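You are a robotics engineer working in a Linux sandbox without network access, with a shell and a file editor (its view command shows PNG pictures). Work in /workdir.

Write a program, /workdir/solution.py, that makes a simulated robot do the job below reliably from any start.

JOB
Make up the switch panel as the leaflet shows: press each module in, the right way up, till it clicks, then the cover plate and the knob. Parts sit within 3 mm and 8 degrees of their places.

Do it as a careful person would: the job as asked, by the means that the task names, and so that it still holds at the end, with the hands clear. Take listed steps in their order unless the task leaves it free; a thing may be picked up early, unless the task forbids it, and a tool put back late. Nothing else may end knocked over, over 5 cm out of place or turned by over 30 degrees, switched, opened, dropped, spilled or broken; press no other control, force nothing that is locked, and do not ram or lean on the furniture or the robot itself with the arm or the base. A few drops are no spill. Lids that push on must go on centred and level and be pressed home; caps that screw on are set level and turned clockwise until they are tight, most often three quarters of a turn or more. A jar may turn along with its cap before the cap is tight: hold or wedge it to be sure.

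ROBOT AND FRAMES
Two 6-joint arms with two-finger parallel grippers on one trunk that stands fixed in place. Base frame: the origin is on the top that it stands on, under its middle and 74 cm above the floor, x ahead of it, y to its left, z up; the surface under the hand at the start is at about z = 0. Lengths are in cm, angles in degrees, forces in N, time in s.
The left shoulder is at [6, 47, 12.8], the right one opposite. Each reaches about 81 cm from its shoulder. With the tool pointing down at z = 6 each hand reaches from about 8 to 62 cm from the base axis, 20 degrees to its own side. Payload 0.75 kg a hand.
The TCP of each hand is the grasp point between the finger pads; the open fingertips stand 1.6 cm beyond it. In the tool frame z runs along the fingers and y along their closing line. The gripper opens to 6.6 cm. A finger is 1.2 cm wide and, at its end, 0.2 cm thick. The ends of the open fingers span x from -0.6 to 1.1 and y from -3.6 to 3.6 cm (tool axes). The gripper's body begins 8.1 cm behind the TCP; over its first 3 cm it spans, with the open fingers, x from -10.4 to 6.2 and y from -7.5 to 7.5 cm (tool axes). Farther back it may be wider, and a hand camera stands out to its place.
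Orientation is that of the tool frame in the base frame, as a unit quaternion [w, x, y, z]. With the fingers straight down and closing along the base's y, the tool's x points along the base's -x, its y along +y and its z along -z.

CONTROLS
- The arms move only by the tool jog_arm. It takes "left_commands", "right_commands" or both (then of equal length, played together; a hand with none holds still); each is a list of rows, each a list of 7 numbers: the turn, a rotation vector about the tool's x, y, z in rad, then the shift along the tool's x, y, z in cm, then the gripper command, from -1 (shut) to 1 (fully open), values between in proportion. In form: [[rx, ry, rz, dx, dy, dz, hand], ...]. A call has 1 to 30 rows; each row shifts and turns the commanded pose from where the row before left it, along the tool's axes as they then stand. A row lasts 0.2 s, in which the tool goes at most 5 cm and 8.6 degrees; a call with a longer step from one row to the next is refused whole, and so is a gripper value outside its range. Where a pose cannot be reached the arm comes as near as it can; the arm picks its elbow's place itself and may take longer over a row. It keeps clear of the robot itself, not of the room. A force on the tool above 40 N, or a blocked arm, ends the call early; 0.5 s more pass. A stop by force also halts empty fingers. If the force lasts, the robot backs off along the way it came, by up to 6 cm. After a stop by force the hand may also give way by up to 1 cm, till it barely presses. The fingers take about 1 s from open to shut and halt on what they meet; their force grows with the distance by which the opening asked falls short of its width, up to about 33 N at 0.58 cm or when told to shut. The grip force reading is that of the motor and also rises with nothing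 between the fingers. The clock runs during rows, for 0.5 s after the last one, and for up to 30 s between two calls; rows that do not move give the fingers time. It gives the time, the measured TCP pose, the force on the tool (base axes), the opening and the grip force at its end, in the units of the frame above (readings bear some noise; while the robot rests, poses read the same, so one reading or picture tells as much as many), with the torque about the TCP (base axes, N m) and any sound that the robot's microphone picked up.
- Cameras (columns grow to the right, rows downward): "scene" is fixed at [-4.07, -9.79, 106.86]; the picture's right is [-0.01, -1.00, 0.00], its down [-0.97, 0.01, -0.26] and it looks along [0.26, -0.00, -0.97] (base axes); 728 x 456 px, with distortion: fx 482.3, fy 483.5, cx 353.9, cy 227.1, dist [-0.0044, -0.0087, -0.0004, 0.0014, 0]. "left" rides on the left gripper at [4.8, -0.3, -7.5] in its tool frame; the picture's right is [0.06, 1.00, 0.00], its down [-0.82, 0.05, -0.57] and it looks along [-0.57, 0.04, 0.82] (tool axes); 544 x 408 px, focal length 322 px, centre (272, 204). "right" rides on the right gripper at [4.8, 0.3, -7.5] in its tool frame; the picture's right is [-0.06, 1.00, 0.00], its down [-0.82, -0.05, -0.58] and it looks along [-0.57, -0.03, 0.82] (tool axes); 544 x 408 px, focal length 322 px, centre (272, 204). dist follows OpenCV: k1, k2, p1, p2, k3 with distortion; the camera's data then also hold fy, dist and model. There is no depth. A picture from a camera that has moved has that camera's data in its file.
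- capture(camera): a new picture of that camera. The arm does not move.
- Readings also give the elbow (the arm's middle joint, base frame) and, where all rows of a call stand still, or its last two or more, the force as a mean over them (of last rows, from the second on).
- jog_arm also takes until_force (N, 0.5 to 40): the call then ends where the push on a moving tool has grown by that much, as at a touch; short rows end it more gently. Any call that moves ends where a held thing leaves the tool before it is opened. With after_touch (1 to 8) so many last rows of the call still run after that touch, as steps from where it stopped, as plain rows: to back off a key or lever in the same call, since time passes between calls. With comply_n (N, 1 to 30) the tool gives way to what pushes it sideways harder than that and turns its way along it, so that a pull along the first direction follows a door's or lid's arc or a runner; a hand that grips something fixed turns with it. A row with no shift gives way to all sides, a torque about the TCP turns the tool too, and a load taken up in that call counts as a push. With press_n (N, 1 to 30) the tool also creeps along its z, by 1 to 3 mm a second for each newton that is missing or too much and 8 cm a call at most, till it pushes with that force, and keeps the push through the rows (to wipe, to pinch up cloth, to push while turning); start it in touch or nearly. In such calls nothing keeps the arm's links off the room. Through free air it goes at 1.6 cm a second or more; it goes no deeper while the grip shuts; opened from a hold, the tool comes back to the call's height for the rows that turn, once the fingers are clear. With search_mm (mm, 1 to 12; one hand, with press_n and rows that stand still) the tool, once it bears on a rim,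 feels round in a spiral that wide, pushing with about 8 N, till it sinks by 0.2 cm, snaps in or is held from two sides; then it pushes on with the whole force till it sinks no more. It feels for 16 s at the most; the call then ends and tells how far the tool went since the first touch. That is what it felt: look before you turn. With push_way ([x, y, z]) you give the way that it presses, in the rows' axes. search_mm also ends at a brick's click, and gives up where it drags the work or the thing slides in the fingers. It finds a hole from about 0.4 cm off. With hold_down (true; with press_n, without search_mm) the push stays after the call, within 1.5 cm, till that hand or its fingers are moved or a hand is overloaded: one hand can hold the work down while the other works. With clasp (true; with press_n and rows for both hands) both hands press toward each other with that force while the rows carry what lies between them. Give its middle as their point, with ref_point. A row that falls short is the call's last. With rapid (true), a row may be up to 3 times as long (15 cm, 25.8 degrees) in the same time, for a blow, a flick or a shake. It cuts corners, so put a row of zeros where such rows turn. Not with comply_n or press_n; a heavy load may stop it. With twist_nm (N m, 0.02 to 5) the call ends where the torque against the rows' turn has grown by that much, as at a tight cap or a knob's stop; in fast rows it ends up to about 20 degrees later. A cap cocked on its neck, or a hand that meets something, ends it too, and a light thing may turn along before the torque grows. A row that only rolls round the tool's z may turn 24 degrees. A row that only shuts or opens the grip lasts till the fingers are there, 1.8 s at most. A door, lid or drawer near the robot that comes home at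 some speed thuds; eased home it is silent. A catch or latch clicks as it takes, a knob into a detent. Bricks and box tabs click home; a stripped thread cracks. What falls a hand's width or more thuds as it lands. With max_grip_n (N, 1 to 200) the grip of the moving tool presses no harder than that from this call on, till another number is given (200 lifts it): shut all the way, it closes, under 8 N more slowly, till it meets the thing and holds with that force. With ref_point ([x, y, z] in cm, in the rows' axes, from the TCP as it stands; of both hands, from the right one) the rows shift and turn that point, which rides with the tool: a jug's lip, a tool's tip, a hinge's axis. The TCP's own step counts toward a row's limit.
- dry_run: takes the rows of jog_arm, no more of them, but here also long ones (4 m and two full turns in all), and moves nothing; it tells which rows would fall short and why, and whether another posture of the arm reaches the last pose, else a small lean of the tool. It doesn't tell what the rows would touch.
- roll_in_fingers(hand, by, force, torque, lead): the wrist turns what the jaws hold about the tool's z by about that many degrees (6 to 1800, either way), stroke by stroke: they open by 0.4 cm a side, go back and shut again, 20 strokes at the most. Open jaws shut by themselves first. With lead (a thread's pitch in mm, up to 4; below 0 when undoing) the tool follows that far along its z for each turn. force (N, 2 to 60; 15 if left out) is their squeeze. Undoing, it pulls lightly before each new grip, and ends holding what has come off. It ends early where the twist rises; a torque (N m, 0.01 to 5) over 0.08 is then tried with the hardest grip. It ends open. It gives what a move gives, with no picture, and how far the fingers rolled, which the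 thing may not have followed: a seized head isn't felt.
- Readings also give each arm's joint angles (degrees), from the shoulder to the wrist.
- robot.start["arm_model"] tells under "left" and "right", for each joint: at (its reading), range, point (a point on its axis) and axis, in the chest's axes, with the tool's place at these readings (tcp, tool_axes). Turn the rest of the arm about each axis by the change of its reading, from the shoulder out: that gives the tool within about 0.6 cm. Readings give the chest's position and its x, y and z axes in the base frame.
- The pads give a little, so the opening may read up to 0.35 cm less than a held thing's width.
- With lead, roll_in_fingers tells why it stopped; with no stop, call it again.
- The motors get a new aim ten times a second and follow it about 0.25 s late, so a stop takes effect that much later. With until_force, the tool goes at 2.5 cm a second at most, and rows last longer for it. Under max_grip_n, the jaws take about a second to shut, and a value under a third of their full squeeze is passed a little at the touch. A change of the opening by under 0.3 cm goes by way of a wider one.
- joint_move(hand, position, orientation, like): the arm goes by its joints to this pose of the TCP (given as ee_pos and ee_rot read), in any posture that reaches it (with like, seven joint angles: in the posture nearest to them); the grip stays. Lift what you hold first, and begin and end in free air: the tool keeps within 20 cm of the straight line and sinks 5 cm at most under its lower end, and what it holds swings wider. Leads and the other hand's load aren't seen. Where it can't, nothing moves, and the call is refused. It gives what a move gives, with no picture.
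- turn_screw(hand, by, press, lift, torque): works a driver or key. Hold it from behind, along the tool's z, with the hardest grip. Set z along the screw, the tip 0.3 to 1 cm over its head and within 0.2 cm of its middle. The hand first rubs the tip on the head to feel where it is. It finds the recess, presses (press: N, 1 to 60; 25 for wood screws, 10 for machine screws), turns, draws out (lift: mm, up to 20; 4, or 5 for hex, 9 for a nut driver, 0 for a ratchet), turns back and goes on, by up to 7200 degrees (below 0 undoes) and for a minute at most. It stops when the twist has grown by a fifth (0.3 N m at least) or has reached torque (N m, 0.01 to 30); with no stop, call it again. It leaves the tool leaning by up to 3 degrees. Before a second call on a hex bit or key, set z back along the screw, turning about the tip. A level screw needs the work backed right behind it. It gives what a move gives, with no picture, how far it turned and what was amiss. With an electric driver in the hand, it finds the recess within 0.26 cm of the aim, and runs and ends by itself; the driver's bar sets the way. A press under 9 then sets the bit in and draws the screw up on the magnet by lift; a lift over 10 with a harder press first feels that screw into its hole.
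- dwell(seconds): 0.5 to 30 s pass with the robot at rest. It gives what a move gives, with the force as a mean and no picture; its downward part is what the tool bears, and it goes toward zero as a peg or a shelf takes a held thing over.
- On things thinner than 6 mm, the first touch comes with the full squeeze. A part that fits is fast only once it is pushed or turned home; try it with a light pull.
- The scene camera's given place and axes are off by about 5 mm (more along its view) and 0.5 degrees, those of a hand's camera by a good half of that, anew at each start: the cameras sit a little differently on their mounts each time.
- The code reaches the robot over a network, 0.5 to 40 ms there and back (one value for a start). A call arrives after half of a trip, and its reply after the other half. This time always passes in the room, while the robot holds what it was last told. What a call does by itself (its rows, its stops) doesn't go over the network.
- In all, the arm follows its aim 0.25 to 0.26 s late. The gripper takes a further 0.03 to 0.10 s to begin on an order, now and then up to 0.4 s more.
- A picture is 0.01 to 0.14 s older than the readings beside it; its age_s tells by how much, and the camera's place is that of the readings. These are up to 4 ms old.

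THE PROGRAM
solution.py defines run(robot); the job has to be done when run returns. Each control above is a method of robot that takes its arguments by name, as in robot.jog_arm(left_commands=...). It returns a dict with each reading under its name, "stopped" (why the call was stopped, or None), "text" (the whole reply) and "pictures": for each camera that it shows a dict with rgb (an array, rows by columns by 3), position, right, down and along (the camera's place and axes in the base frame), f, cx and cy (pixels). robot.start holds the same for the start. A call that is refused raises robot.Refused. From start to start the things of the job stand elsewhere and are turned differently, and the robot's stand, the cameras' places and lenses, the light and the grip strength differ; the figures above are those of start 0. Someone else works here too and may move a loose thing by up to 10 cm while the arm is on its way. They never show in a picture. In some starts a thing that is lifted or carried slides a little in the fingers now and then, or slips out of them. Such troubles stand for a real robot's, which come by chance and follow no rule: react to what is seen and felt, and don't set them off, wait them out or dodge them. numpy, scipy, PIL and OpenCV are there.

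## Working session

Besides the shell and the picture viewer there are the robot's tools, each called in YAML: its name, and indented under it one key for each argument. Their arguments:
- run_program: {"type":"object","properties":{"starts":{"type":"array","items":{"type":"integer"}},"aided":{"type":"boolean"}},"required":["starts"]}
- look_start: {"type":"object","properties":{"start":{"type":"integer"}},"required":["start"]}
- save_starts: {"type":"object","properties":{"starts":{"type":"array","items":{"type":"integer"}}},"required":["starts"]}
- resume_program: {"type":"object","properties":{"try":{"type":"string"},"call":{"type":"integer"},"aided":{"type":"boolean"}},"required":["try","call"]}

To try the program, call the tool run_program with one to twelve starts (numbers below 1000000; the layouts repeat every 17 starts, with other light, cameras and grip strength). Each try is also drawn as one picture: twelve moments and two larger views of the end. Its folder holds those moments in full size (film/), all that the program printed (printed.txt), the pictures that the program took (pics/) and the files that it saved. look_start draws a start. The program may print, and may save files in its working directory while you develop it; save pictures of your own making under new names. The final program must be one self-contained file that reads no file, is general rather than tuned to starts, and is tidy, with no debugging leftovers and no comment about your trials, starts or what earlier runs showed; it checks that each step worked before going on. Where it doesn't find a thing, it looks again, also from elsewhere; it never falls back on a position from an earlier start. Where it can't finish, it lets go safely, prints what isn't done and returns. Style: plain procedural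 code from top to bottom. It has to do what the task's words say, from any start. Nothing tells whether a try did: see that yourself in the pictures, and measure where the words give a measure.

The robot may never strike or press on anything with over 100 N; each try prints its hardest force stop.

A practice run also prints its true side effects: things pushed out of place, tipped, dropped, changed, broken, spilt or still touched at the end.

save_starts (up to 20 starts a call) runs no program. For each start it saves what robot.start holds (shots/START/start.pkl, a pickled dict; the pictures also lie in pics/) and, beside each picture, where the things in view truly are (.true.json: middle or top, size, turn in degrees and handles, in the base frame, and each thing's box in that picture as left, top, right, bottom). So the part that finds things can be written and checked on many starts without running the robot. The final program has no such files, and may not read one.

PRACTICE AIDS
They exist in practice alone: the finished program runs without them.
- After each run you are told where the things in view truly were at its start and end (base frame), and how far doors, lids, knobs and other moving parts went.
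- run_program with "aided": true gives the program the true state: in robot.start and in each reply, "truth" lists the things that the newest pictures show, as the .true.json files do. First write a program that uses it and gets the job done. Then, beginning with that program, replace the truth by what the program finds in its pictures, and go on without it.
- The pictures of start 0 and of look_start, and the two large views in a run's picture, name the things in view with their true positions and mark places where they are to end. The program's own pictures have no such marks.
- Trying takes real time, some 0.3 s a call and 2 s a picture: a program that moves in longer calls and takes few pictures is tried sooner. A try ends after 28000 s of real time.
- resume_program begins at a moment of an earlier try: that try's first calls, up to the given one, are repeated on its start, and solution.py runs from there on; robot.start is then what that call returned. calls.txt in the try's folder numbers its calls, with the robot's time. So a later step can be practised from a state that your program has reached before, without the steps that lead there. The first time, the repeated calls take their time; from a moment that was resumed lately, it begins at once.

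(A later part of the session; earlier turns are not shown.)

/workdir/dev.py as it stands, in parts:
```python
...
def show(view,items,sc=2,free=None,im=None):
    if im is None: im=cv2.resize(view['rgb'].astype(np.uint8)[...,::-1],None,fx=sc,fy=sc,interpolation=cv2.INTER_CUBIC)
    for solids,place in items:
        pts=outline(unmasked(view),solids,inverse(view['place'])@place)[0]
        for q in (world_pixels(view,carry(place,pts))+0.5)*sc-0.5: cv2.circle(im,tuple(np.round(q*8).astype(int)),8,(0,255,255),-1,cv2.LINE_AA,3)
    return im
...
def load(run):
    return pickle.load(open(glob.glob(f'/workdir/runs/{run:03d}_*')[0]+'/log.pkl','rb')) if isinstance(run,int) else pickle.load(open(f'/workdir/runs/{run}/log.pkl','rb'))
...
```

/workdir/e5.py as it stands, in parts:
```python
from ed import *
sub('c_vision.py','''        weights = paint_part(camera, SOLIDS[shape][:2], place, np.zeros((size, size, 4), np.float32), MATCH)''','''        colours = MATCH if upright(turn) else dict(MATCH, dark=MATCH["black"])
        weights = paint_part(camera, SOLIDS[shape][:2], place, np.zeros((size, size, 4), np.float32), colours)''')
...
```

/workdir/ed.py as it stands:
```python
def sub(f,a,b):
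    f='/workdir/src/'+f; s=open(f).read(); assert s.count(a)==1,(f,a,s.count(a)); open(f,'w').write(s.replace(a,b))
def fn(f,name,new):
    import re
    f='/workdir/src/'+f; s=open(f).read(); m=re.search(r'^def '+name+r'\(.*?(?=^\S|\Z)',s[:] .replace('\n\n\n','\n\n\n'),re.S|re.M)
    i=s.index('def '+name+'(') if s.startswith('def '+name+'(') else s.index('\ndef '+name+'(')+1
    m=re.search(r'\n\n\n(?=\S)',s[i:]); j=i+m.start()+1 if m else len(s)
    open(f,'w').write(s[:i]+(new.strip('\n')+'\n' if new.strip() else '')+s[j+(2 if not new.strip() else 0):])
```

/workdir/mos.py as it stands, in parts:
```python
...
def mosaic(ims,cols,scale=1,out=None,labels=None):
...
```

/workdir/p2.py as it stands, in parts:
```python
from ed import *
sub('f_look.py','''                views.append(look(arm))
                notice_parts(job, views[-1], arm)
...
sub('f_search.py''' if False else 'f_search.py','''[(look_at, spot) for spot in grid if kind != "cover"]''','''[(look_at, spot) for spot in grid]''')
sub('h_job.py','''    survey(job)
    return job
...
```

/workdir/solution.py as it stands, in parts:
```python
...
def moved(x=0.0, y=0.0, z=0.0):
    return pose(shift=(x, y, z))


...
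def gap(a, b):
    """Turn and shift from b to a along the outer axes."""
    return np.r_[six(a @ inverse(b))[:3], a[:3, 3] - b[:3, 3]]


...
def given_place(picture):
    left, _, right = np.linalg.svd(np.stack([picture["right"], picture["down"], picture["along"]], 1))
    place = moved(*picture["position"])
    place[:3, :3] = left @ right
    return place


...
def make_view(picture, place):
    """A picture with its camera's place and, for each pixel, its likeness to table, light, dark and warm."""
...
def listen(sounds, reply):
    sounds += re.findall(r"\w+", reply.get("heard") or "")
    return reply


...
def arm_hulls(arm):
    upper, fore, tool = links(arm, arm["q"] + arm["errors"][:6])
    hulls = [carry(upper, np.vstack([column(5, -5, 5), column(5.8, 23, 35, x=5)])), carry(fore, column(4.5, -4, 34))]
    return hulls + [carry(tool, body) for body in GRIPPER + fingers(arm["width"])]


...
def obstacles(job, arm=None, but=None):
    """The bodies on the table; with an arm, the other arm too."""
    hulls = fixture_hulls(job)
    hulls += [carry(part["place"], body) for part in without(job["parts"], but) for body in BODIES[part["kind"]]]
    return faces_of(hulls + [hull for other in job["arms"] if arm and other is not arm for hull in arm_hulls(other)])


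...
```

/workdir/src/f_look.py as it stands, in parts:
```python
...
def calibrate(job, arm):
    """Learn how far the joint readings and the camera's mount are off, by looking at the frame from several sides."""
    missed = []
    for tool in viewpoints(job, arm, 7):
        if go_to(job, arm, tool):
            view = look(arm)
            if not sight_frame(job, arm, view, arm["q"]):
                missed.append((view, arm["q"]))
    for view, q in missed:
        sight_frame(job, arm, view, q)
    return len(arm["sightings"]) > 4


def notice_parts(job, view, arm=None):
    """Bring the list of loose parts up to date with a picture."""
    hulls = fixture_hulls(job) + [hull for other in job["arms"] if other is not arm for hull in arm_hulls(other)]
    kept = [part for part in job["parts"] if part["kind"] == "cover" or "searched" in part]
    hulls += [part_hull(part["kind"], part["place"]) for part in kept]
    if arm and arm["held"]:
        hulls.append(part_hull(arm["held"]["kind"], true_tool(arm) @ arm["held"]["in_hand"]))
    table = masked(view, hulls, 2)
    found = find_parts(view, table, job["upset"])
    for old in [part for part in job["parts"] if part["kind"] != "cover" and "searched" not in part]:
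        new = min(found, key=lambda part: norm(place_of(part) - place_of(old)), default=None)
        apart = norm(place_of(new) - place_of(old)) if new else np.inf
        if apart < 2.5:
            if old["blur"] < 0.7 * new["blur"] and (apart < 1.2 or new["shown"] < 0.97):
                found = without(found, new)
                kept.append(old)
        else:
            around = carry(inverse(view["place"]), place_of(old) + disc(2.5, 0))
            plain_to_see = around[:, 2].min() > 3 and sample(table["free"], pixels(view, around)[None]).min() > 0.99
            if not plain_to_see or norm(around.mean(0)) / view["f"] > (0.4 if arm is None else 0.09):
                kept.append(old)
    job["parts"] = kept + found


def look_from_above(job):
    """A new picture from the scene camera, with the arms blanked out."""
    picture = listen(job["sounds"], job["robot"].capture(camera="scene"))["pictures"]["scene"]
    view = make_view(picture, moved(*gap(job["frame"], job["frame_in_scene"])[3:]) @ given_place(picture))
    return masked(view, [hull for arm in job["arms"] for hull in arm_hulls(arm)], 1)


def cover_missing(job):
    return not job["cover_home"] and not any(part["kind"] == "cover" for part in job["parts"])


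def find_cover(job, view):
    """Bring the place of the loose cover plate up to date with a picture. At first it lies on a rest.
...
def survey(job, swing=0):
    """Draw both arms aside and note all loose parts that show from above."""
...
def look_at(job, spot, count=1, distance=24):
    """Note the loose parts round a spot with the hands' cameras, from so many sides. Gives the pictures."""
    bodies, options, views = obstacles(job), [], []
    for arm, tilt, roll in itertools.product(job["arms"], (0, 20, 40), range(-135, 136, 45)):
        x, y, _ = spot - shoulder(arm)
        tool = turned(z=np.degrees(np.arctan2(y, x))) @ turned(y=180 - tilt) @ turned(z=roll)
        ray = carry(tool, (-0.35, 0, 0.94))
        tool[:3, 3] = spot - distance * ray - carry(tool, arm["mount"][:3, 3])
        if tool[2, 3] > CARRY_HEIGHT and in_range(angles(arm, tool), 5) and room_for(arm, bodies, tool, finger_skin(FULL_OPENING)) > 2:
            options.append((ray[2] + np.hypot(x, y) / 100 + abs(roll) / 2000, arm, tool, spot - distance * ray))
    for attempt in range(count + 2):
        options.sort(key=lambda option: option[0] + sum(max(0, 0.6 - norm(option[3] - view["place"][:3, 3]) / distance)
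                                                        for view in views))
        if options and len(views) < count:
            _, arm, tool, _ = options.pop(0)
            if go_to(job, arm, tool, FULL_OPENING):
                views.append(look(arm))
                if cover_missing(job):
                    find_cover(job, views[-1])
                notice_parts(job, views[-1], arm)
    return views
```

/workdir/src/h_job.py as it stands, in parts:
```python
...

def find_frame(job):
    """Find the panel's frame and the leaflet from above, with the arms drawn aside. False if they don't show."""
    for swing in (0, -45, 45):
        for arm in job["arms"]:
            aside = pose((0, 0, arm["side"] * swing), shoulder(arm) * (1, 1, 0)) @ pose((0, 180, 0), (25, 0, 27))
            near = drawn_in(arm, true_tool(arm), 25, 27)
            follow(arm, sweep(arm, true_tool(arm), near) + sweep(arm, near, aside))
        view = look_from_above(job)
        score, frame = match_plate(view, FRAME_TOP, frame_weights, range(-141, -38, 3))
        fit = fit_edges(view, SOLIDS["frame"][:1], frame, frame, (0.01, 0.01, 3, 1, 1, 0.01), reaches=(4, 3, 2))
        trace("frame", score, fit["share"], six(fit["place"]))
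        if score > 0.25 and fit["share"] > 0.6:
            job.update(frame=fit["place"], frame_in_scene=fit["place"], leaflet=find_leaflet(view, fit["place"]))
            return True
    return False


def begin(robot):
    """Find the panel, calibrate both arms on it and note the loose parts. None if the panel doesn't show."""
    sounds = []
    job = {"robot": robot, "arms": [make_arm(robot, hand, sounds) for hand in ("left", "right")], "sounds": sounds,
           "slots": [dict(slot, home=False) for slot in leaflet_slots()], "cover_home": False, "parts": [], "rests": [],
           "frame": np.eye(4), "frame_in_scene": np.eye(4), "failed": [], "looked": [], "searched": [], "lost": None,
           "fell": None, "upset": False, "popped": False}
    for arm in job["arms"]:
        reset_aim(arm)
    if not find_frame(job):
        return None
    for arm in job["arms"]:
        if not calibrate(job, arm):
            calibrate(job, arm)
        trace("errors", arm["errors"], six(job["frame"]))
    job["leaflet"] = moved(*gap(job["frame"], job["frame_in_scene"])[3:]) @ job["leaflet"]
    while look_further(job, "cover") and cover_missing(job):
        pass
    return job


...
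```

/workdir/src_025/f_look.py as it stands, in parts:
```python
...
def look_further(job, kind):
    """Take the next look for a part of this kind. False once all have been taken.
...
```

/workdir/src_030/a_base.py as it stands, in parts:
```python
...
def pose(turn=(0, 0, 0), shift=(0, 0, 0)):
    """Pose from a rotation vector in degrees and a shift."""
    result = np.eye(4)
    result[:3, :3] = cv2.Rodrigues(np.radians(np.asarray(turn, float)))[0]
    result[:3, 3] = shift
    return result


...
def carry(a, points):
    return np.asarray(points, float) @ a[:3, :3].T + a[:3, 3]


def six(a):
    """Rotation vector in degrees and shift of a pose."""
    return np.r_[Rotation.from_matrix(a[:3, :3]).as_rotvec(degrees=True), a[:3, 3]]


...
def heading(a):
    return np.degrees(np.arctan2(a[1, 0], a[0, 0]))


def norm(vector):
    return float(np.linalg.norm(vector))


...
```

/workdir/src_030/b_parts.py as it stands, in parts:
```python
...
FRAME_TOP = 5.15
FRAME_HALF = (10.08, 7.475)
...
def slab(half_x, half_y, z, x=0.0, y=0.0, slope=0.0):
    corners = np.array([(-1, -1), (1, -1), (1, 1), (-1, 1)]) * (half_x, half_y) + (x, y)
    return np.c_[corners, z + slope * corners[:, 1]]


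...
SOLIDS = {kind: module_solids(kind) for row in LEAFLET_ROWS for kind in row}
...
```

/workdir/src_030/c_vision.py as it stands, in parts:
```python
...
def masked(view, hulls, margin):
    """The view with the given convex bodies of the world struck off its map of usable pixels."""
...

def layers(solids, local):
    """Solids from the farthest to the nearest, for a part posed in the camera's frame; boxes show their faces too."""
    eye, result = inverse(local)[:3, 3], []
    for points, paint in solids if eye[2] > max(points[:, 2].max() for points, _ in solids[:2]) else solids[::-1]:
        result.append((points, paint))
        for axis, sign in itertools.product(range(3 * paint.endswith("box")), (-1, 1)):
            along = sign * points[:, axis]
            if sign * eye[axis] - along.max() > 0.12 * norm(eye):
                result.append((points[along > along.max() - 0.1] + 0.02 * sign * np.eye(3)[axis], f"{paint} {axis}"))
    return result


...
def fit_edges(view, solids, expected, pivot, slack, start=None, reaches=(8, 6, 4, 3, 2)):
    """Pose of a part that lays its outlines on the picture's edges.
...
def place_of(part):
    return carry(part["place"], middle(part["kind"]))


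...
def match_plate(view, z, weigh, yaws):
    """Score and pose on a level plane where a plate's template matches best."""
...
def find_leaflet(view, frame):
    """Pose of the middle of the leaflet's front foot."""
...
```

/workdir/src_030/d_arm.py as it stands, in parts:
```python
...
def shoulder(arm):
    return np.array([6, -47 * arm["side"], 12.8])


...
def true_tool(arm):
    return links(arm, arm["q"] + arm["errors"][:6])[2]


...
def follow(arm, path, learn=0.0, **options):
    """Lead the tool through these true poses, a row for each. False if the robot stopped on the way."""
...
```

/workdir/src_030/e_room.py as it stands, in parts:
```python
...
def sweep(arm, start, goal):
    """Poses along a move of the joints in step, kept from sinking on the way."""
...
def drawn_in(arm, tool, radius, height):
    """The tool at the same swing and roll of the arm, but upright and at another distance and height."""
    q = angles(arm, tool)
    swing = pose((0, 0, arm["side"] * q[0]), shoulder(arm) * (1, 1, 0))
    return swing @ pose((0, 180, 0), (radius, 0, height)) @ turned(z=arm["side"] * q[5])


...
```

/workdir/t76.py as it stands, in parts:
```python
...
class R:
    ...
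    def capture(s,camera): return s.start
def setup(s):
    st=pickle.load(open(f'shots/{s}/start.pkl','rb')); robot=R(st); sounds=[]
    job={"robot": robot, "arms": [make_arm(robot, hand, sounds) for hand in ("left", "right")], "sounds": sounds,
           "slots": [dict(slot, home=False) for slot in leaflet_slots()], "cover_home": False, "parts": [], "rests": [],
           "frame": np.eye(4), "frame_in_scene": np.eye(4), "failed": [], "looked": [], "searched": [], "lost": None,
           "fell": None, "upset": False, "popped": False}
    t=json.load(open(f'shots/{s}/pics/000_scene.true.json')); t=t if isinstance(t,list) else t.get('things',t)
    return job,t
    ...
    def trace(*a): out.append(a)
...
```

```bash
cd /workdir && cat > t77.py <<'E'
__name__='x'
exec(open("t76.py").read())
import os
ims=[]
for s in (228,243,259,211,16,277):
    job,t=setup(s); view=look_from_above(job)
    ims.append((view['rgb'][...,::-1]*(0.45+0.55*view['free'][...,None])).astype(np.uint8))
mosaic(ims,3,0.75,'v/a.png')
for d in sorted(glob.glob('runs/03[02]_start*')):
    V=[e for e in pickle.load(open(d+'/log.pkl','rb')) if e['tag']=='view']
    L=next((x for e in V for x in (e['truth'] or []) if x['name']=='leaflet'),None)
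    if L is None: 
        k=int(d.split('start')[1])%17
        L=next((x for s in range(200,280) if s%17==k for x in json.load(open(f'shots/{s}/pics/000_scene.true.json')).get('things',[]) if x['name']=='leaflet'),None) if isinstance(json.load(open(f'shots/200/pics/000_scene.true.json')),dict) else next((x for s in range(200,280) if s%17==k for x in json.load(open(f'shots/{s}/pics/000_scene.true.json')) if x['name']=='leaflet'),None)
    if L is None: continue
    lf=pickle.loads(V[30]['job'])['leaflet']
    print(d[5:],L['centre'],L['yaw'],(carry(lf,(0,9.65,0))[:2]-L['centre'][:2]).round(1),round(heading(lf)-L['yaw']))
E
python3 t77.py
```

```text
030_start51 [58.4, 0.9, 13.3] -87.0 [ 0.2 -0.7] -1
030_start52 [60.5, -3.1, 13.3] -86.0 [-0.7 -0.6] 0
030_start53 [59.1, -12.4, 13.3] -96.0 [0.6 0.2] 0
030_start56 [60.4, -13.9, 13.3] -87.0 [-0.6  0.1] -1
030_start57 [56.5, -19.1, 13.3] -89.0 [-0.5 -0.2] -1
030_start59 [55.3, -16.7, 13.3] -94.0 [0.3 0. ] 0
030_start61 [57.0, -11.3, 13.3] -93.0 [-0.8  0.6] 1
030_start63 [47.9, 7.9, 13.3] -90.0 [0.4 0.4] 0
030_start64 [53.7, 6.1, 13.3] -83.0 [ 0.4 -0.3] -1
030_start65 [61.6, -0.7, 13.3] -93.0 [0.5 0.3] 1
030_start66 [57.9, 2.9, 13.3] -95.0 [0.2 0.3] 1
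030_start67 [62.3, -2.8, 13.3] -90.0 [-0.5  0.2] 0
032_start100 [57.9, 2.9, 13.3] -95.0 [0.2 0.2] -3
032_start101 [62.3, -2.8, 13.3] -90.0 [0.1 0.3] 0
032_start102 [58.4, 0.9, 13.3] -87.0 [ 0.8 -0.1] -1
032_start103 [60.5, -3.1, 13.3] -86.0 [-0.2  0.1] 0
032_start104 [59.2, -12.4, 13.3] -96.0 [-0.1  0.5] 2
032_start105 [59.9, 2.3, 13.3] -86.0 [0.3 0.6] 0
032_start106 [60.3, -7.1, 13.3] -95.0 [0.4 0.1] -1
032_start107 [60.4, -13.9, 13.3] -87.0 [0.  0.1] -1
032_start108 [56.5, -19.1, 13.3] -89.0 [-0.5 -0.2] -1
032_start109 [58.2, -14.8, 13.3] -92.0 [ 0.5 -0.5] 0
032_start110 [55.3, -16.7, 13.3] -94.0 [0.3 0. ] 0
032_start111 [60.5, -12.7, 13.3] -84.0 [-0.2 -0. ] -2
```

View /workdir/v/a.png

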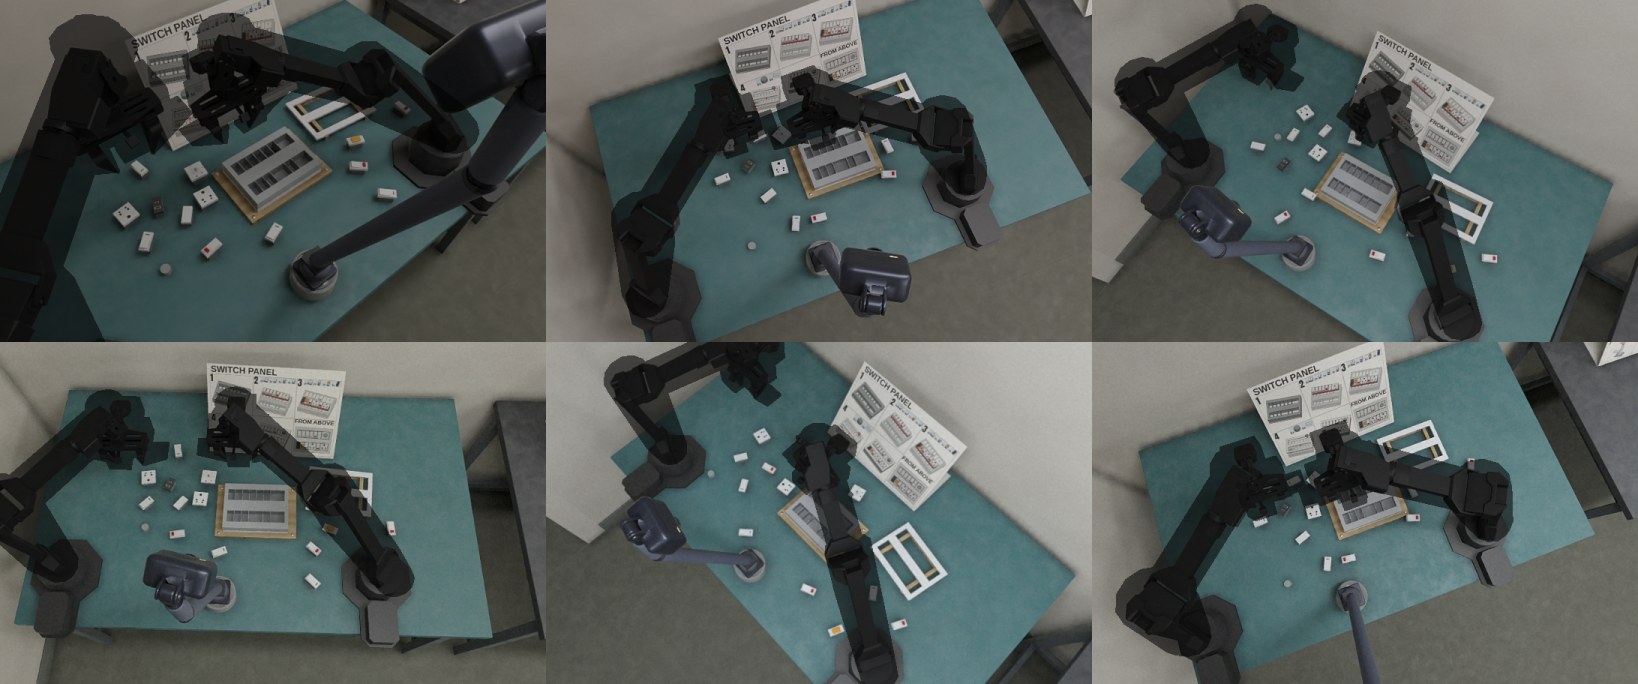

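```bash
cd /workdir && cat > p3.py <<'E'
from ed import *
sub('c_vision.py','''def layers(solids, local):''','''def patched(view, older):
    """The view with its unusable pixels filled in from an older picture of the same fixed camera."""
    filled = {key: np.where(view["free"][..., None] > 0, view[key], older[key]) for key in ("rgb", "smooth", "classes")}
    return dict(view, free=np.maximum(view["free"], older["free"]), **filled)


def layers(solids, local):''')
fn('h_job.py','find_frame','''def find_frame(job):
    """Find the panel's frame and the leaflet from above, and calibrate both arms on the frame. False if it doesn't show.

    What the arms hide is seen with the arms elsewhere. A place where the hands' cameras show no frame is struck off.
    """
    view, wrong = look_from_above(job), []
    for swing in (0, 45, -45, 0):
        for arm in job["arms"]:
            aside = pose((0, 0, arm["side"] * swing), shoulder(arm) * (1, 1, 0)) @ pose((0, 180, 0), (25, 0, 27))
            near = drawn_in(arm, true_tool(arm), 25, 27)
            follow(arm, sweep(arm, true_tool(arm), near) + sweep(arm, near, aside))
        view = patched(look_from_above(job), view)
        score, frame = match_plate(masked(view, wrong, 0), FRAME_TOP, frame_weights, range(-141, -38, 3))
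        fit = fit_edges(view, SOLIDS["frame"][:1], frame, frame, (0.01, 0.01, 3, 1, 1, 0.01), reaches=(4, 3, 2))
        trace("frame", score, fit["share"], six(fit["place"]))
        if score > 0.2 and fit["share"] > 0.6:
            job.update(frame=fit["place"], frame_in_scene=fit["place"], leaflet=find_leaflet(view, fit["place"]))
            for arm in job["arms"]:
                calibrate(job, arm)
            if any(arm["sightings"] for arm in job["arms"]):
                return True
            wrong.append(carry(frame, slab(*FRAME_HALF, 0)))
    return False
''')
sub('h_job.py','''        if not calibrate(job, arm):
            calibrate(job, arm)
''','''        if len(arm["sightings"]) < 5:
            calibrate(job, arm)
''')
sub('f_look.py','''    return len(arm["sightings"]) > 4
''','')
E
python3 p3.py; cat > t78.py <<'E'
__name__='x'
exec(open("t76.py").read())
for s in (210,5,228,267,274,202,223):
    job,t=setup(s); view=look_from_above(job); wrong=[]
    for k in range(3):
        score, frame = match_plate(masked(view,wrong,0), FRAME_TOP, frame_weights, range(-141, -38, 3))
        fit = fit_edges(view, SOLIDS["frame"][:1], frame, frame, (0.01, 0.01, 3, 1, 1, 0.01), reaches=(4, 3, 2))
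        f2 = fit_edges(view, SOLIDS["frame"], frame, frame, (0.01, 0.01, 3, 1, 1, 0.01), reaches=(4, 3, 2))
        print(s,round(score,2),round(fit['share'],2),round(f2['share'],2),six(fit['place'])[2:5])
        if k==(s==210):
            job.update(frame=fit['place'],frame_in_scene=fit['place'],leaflet=find_leaflet(view,fit['place'])); find_cover(job,view); notice_parts(job,view)
            T=[x for x in t if 'module' in x['name'] or 'knob' in x['name']]
            r=[]
            for p in job['parts']:
                x=min(T,key=lambda x:norm(np.array(x['centre'][:2])-place_of(p)[:2])); r.append((p['kind'],x['name'][:6],round(norm(np.array(x['centre'][:2])-place_of(p)[:2]),1),round(float(p['blur']),2)))
            print('   ',len(T),r)
        wrong.append(carry(frame, slab(*FRAME_HALF, 0)))
E
python3 t78.py; grep -n -A12 "^def calibrate" src/f_look.py
```

```text
210 0.4 0.97 0.88 [-87.87  29.24 -38.74]
210 0.4 0.99 1.0 [-89.78  27.03 -15.47]
cover 0.18 0.99 [ -0.05  -0.03 -88.33  34.88 -47.32   1.59]
    13 [('socket', 'socket', 0.7, 0.45), ('plain', 'plain ', 0.7, 0.14), ('plain', 'plain ', 0.8, 0.47), ('red', 'red-li', 1.0, 0.54), ('blank', 'blank ', 0.6, 0.13), ('red', 'red-li', 0.7, 0.41), ('knob', 'grey r', 0.8, 0.37)]
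210 0.25 0.5 0.34 [-89.02  43.7   -3.14]
5 0.44 0.93 0.97 [-90.76  28.27 -16.98]
cover 0.29 0.74 [  0.    -0.04 -89.78  40.02 -39.36   1.61]
    14 [('regulator', 'fan re', 2.4, 0.19), ('socket', 'socket', 2.4, 0.19), ('plain', 'plain ', 2.3, 0.17), ('socket', 'socket', 2.2, 0.49), ('plain', 'plain ', 2.5, 0.19), ('plain', 'plain ', 1.9, 0.16), ('blank', 'blank ', 2.1, 0.24), ('red', 'red-li', 1.9, 0.73), ('charger', 'black ', 2.2, 0.19), ('knob', 'grey r', 1.8, 0.15), ('knob', 'plain ', 4.9, 0.64)]
5 0.24 0.71 0.86 [-89.76  36.7  -36.17]
5 0.18 0.62 0.34 [-90.5   24.71 -14.51]
228 0.55 0.93 0.94 [-89.79  27.67  -9.48]
cover 0.36 1.00 [  0.01  -0.   -95.6   34.93 -36.21   1.6 ]
    14 [('cover', 'amber ', 13.9, 0.25), ('socket', 'socket', 0.7, 0.19), ('regulator', 'fan re', 0.6, 0.21), ('socket', 'socket', 0.5, 0.21), ('red', 'red-li', 0.4, 0.2), ('red', 'red-li', 0.5, 0.17), ('plain', 'plain ', 0.7, 0.24), ('amber', 'amber ', 0.5, 0.29), ('plain', 'plain ', 0.3, 0.32), ('charger', 'black ', 0.8, 0.19), ('plain', 'plain ', 0.5, 0.55), ('blank', 'blank ', 0.7, 0.72), ('blank', 'plain ', 0.3, 1.11), ('knob', 'grey r', 0.7, 0.18)]
228 0.16 0.82 0.44 [-89.85  25.8   -8.14]
228 0.14 0.25 0.2 [-109.08    5.44  -43.65]
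267 0.49 1.0 1.0 [-90.01  16.88   4.35]
cover 0.32 1.00 [  0.    -0.   -71.62  24.33 -22.23   1.6 ]
    14 [('cover', 'amber ', 18.9, 0.25), ('socket', 'socket', 0.9, 0.28), ('regulator', 'fan re', 0.8, 0.46), ('plain', 'plain ', 0.9, 0.29), ('socket', 'socket', 0.9, 0.59), ('red', 'red-li', 0.9, 0.27), ('red', 'red-li', 0.8, 0.22), ('red', 'red-li', 0.9, 0.24), ('plain', 'plain ', 0.9, 0.23), ('plain', 'plain ', 0.9, 0.27), ('amber', 'amber ', 0.9, 0.27), ('charger', 'black ', 0.9, 0.28)]
267 0.39 0.75 0.53 [-90.11  42.37  -6.32]
267 0.32 0.67 0.42 [-90.28  42.39  13.8 ]
274 0.48 1.0 1.0 [-90.31  27.3   -5.31]
cover 0.48 1.00 [  -0.01    0.01 -100.37   35.61  -33.45    1.6 ]
    14 [('cover', 'red-li', 15.2, 0.25), ('regulator', 'fan re', 0.5, 0.26), ('socket', 'socket', 0.5, 0.28), ('socket', 'socket', 0.6, 0.36), ('plain', 'plain ', 0.2, 0.2), ('plain', 'plain ', 0.6, 0.27), ('plain', 'plain ', 0.4, 0.27), ('red', 'red-li', 0.4, 0.23), ('plain', 'plain ', 0.4, 0.24), ('blank', 'blank ', 0.5, 0.26), ('amber', 'amber ', 0.2, 0.2), ('charger', 'black ', 0.4, 0.24), ('red', 'red-li', 0.2, 1.04), ('knob', 'grey r', 0.4, 0.25)]
274 0.16 0.59 0.38 [-96.25  48.45 -23.53]
274 0.13 0.24 0.21 [-97.21   5.24  42.06]
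202 0.46 1.0 1.0 [-89.76  29.22   6.17]
cover 0.40 1.00 [  0.03  -0.02 -87.29  37.63 -26.63   1.6 ]
    14 [('cover', 'amber ', 18.2, 0.25), ('regulator', 'fan re', 2.8, 0.27), ('socket', 'socket', 2.5, 0.27), ('red', 'red-li', 2.3, 0.26), ('plain', 'plain ', 2.5, 0.27), ('plain', 'plain ', 1.7, 0.22), ('blank', 'blank ', 2.4, 0.27), ('amber', 'amber ', 2.0, 0.23), ('plain', 'plain ', 1.9, 0.75), ('charger', 'black ', 2.5, 0.27), ('red', 'red-li', 2.0, 0.7), ('knob', 'red-li', 4.1, 0.67)]
202 0.17 0.58 0.31 [-89.79  26.8    4.2 ]
202 0.16 0.54 0.27 [-106.32    9.     43.01]
223 0.54 1.0 1.0 [-89.95  28.21  -4.97]
cover 0.49 1.00 [ -0.01  -0.03 -99.94  36.78 -33.13   1.61]
    14 [('cover', 'red-li', 16.4, 0.25), ('socket', 'socket', 0.8, 0.85), ('plain', 'plain ', 0.7, 0.21), ('socket', 'socket', 0.7, 1.27), ('red', 'red-li', 0.8, 0.26), ('red', 'red-li', 0.7, 0.31), ('amber', 'amber ', 0.7, 0.33), ('plain', 'plain ', 0.8, 0.41), ('charger', 'black ', 0.7, 0.18), ('red', 'red-li', 0.6, 0.43), ('plain', 'plain ', 0.7, 0.65), ('knob', 'grey r', 0.6, 0.19)]
223 0.21 1.0 0.83 [-99.89  35.09 -30.58]
223 0.16 0.46 0.29 [-95.07   7.18 -43.28]
85:def calibrate(job, arm):
86-    """Learn how far the joint readings and the camera's mount are off, by looking at the frame from several sides."""
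87-    missed = []
88-    for tool in viewpoints(job, arm, 7):
89-        if go_to(job, arm, tool):
90-            view = look(arm)
91-            if not sight_frame(job, arm, view, arm["q"]):
92-                missed.append((view, arm["q"]))
93-    for view, q in missed:
94-        sight_frame(job, arm, view, q)
95-
96-
97-def notice_parts(job, view, arm=None):
```

```bash
cd /workdir && cat > p4.py <<'E'
from ed import *
sub('h_job.py','''    """Find the panel's frame and the leaflet from above, and calibrate both arms on the frame. False if it doesn't show.

    What the arms hide is seen with the arms elsewhere. A place where the hands' cameras show no frame is struck off.
''','''    """Find the panel's frame and the leaflet, and calibrate both arms on the frame. Gives the view from above, or None.

    What the arms hide is seen with the arms elsewhere. A place where the hands' cameras show no frame is struck off.
''')
sub('h_job.py','''                return True
            wrong.append(carry(frame, slab(*FRAME_HALF, 0)))
    return False
''','''                return view
            wrong.append(carry(frame, slab(*FRAME_HALF, 0)))
    return None
''')
sub('h_job.py','''    if not find_frame(job):
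        return None
''','''    view = find_frame(job)
    if view is None:
        return None
''')
sub('h_job.py','''    job["leaflet"] = moved(*gap(job["frame"], job["frame_in_scene"])[3:]) @ job["leaflet"]
    while look_further(job, "cover") and cover_missing(job):
        pass
''','''    job["leaflet"], view["place"] = scene_error(job) @ job["leaflet"], scene_error(job) @ view["place"]
    find_cover(job, view)
    notice_parts(job, view)
    survey(job)
    while cover_missing(job) and look_further(job, "cover"):
        pass
''')
fn('f_look.py','look_from_above','''def scene_error(job):
    """The shift from where the scene camera shows things to where the hands find them."""
    return moved(*gap(job["frame"], job["frame_in_scene"])[3:])


def look_from_above(job):
    """A new picture from the scene camera, with the arms blanked out."""
    picture = listen(job["sounds"], job["robot"].capture(camera="scene"))["pictures"]["scene"]
    view = make_view(picture, scene_error(job) @ given_place(picture))
    return masked(view, [hull for arm in job["arms"] for hull in arm_hulls(arm)], 2)
''')
sub('f_look.py','''[hull for other in job["arms"] if other is not arm for hull in arm_hulls(other)]
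    kept''','''[hull for other in job["arms"] if arm and other is not arm for hull in arm_hulls(other)]
    kept''')
E
python3 p4.py; bash build.sh; python3 -m pyflakes solution.py 2>/dev/null | head; sed -n '/^def find_frame/,/^def finish/p' src/h_job.py
```

```text
2135 solution.py
def find_frame(job):
    """Find the panel's frame and the leaflet, and calibrate both arms on the frame. Gives the view from above, or None.

    What the arms hide is seen with the arms elsewhere. A place where the hands' cameras show no frame is struck off.
    """
    view, wrong = look_from_above(job), []
    for swing in (0, 45, -45, 0):
        for arm in job["arms"]:
            aside = pose((0, 0, arm["side"] * swing), shoulder(arm) * (1, 1, 0)) @ pose((0, 180, 0), (25, 0, 27))
            near = drawn_in(arm, true_tool(arm), 25, 27)
            follow(arm, sweep(arm, true_tool(arm), near) + sweep(arm, near, aside))
        view = patched(look_from_above(job), view)
        score, frame = match_plate(masked(view, wrong, 0), FRAME_TOP, frame_weights, range(-141, -38, 3))
        fit = fit_edges(view, SOLIDS["frame"][:1], frame, frame, (0.01, 0.01, 3, 1, 1, 0.01), reaches=(4, 3, 2))
        trace("frame", score, fit["share"], six(fit["place"]))
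        if score > 0.2 and fit["share"] > 0.6:
            job.update(frame=fit["place"], frame_in_scene=fit["place"], leaflet=find_leaflet(view, fit["place"]))
            for arm in job["arms"]:
                calibrate(job, arm)
            if any(arm["sightings"] for arm in job["arms"]):
                return view
            wrong.append(carry(frame, slab(*FRAME_HALF, 0)))
    return None


def begin(robot):
    """Find the panel, calibrate both arms on it and note the loose parts. None if the panel doesn't show."""
    sounds = []
    job = {"robot": robot, "arms": [make_arm(robot, hand, sounds) for hand in ("left", "right")], "sounds": sounds,
           "slots": [dict(slot, home=False) for slot in leaflet_slots()], "cover_home": False, "parts": [], "rests": [],
           "frame": np.eye(4), "frame_in_scene": np.eye(4), "failed": [], "looked": [], "searched": [], "lost": None,
           "fell": None, "upset": False, "popped": False}
    for arm in job["arms"]:
        reset_aim(arm)
    view = find_frame(job)
    if view is None:
        return None
    for arm in job["arms"]:
        if len(arm["sightings"]) < 5:
            calibrate(job, arm)
        trace("errors", arm["errors"], six(job["frame"]))
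    job["leaflet"], view["place"] = scene_error(job) @ job["leaflet"], scene_error(job) @ view["place"]
    find_cover(job, view)
    notice_parts(job, view)
    survey(job)
    while cover_missing(job) and look_further(job, "cover"):
        pass
    return job


def finish(job):
```

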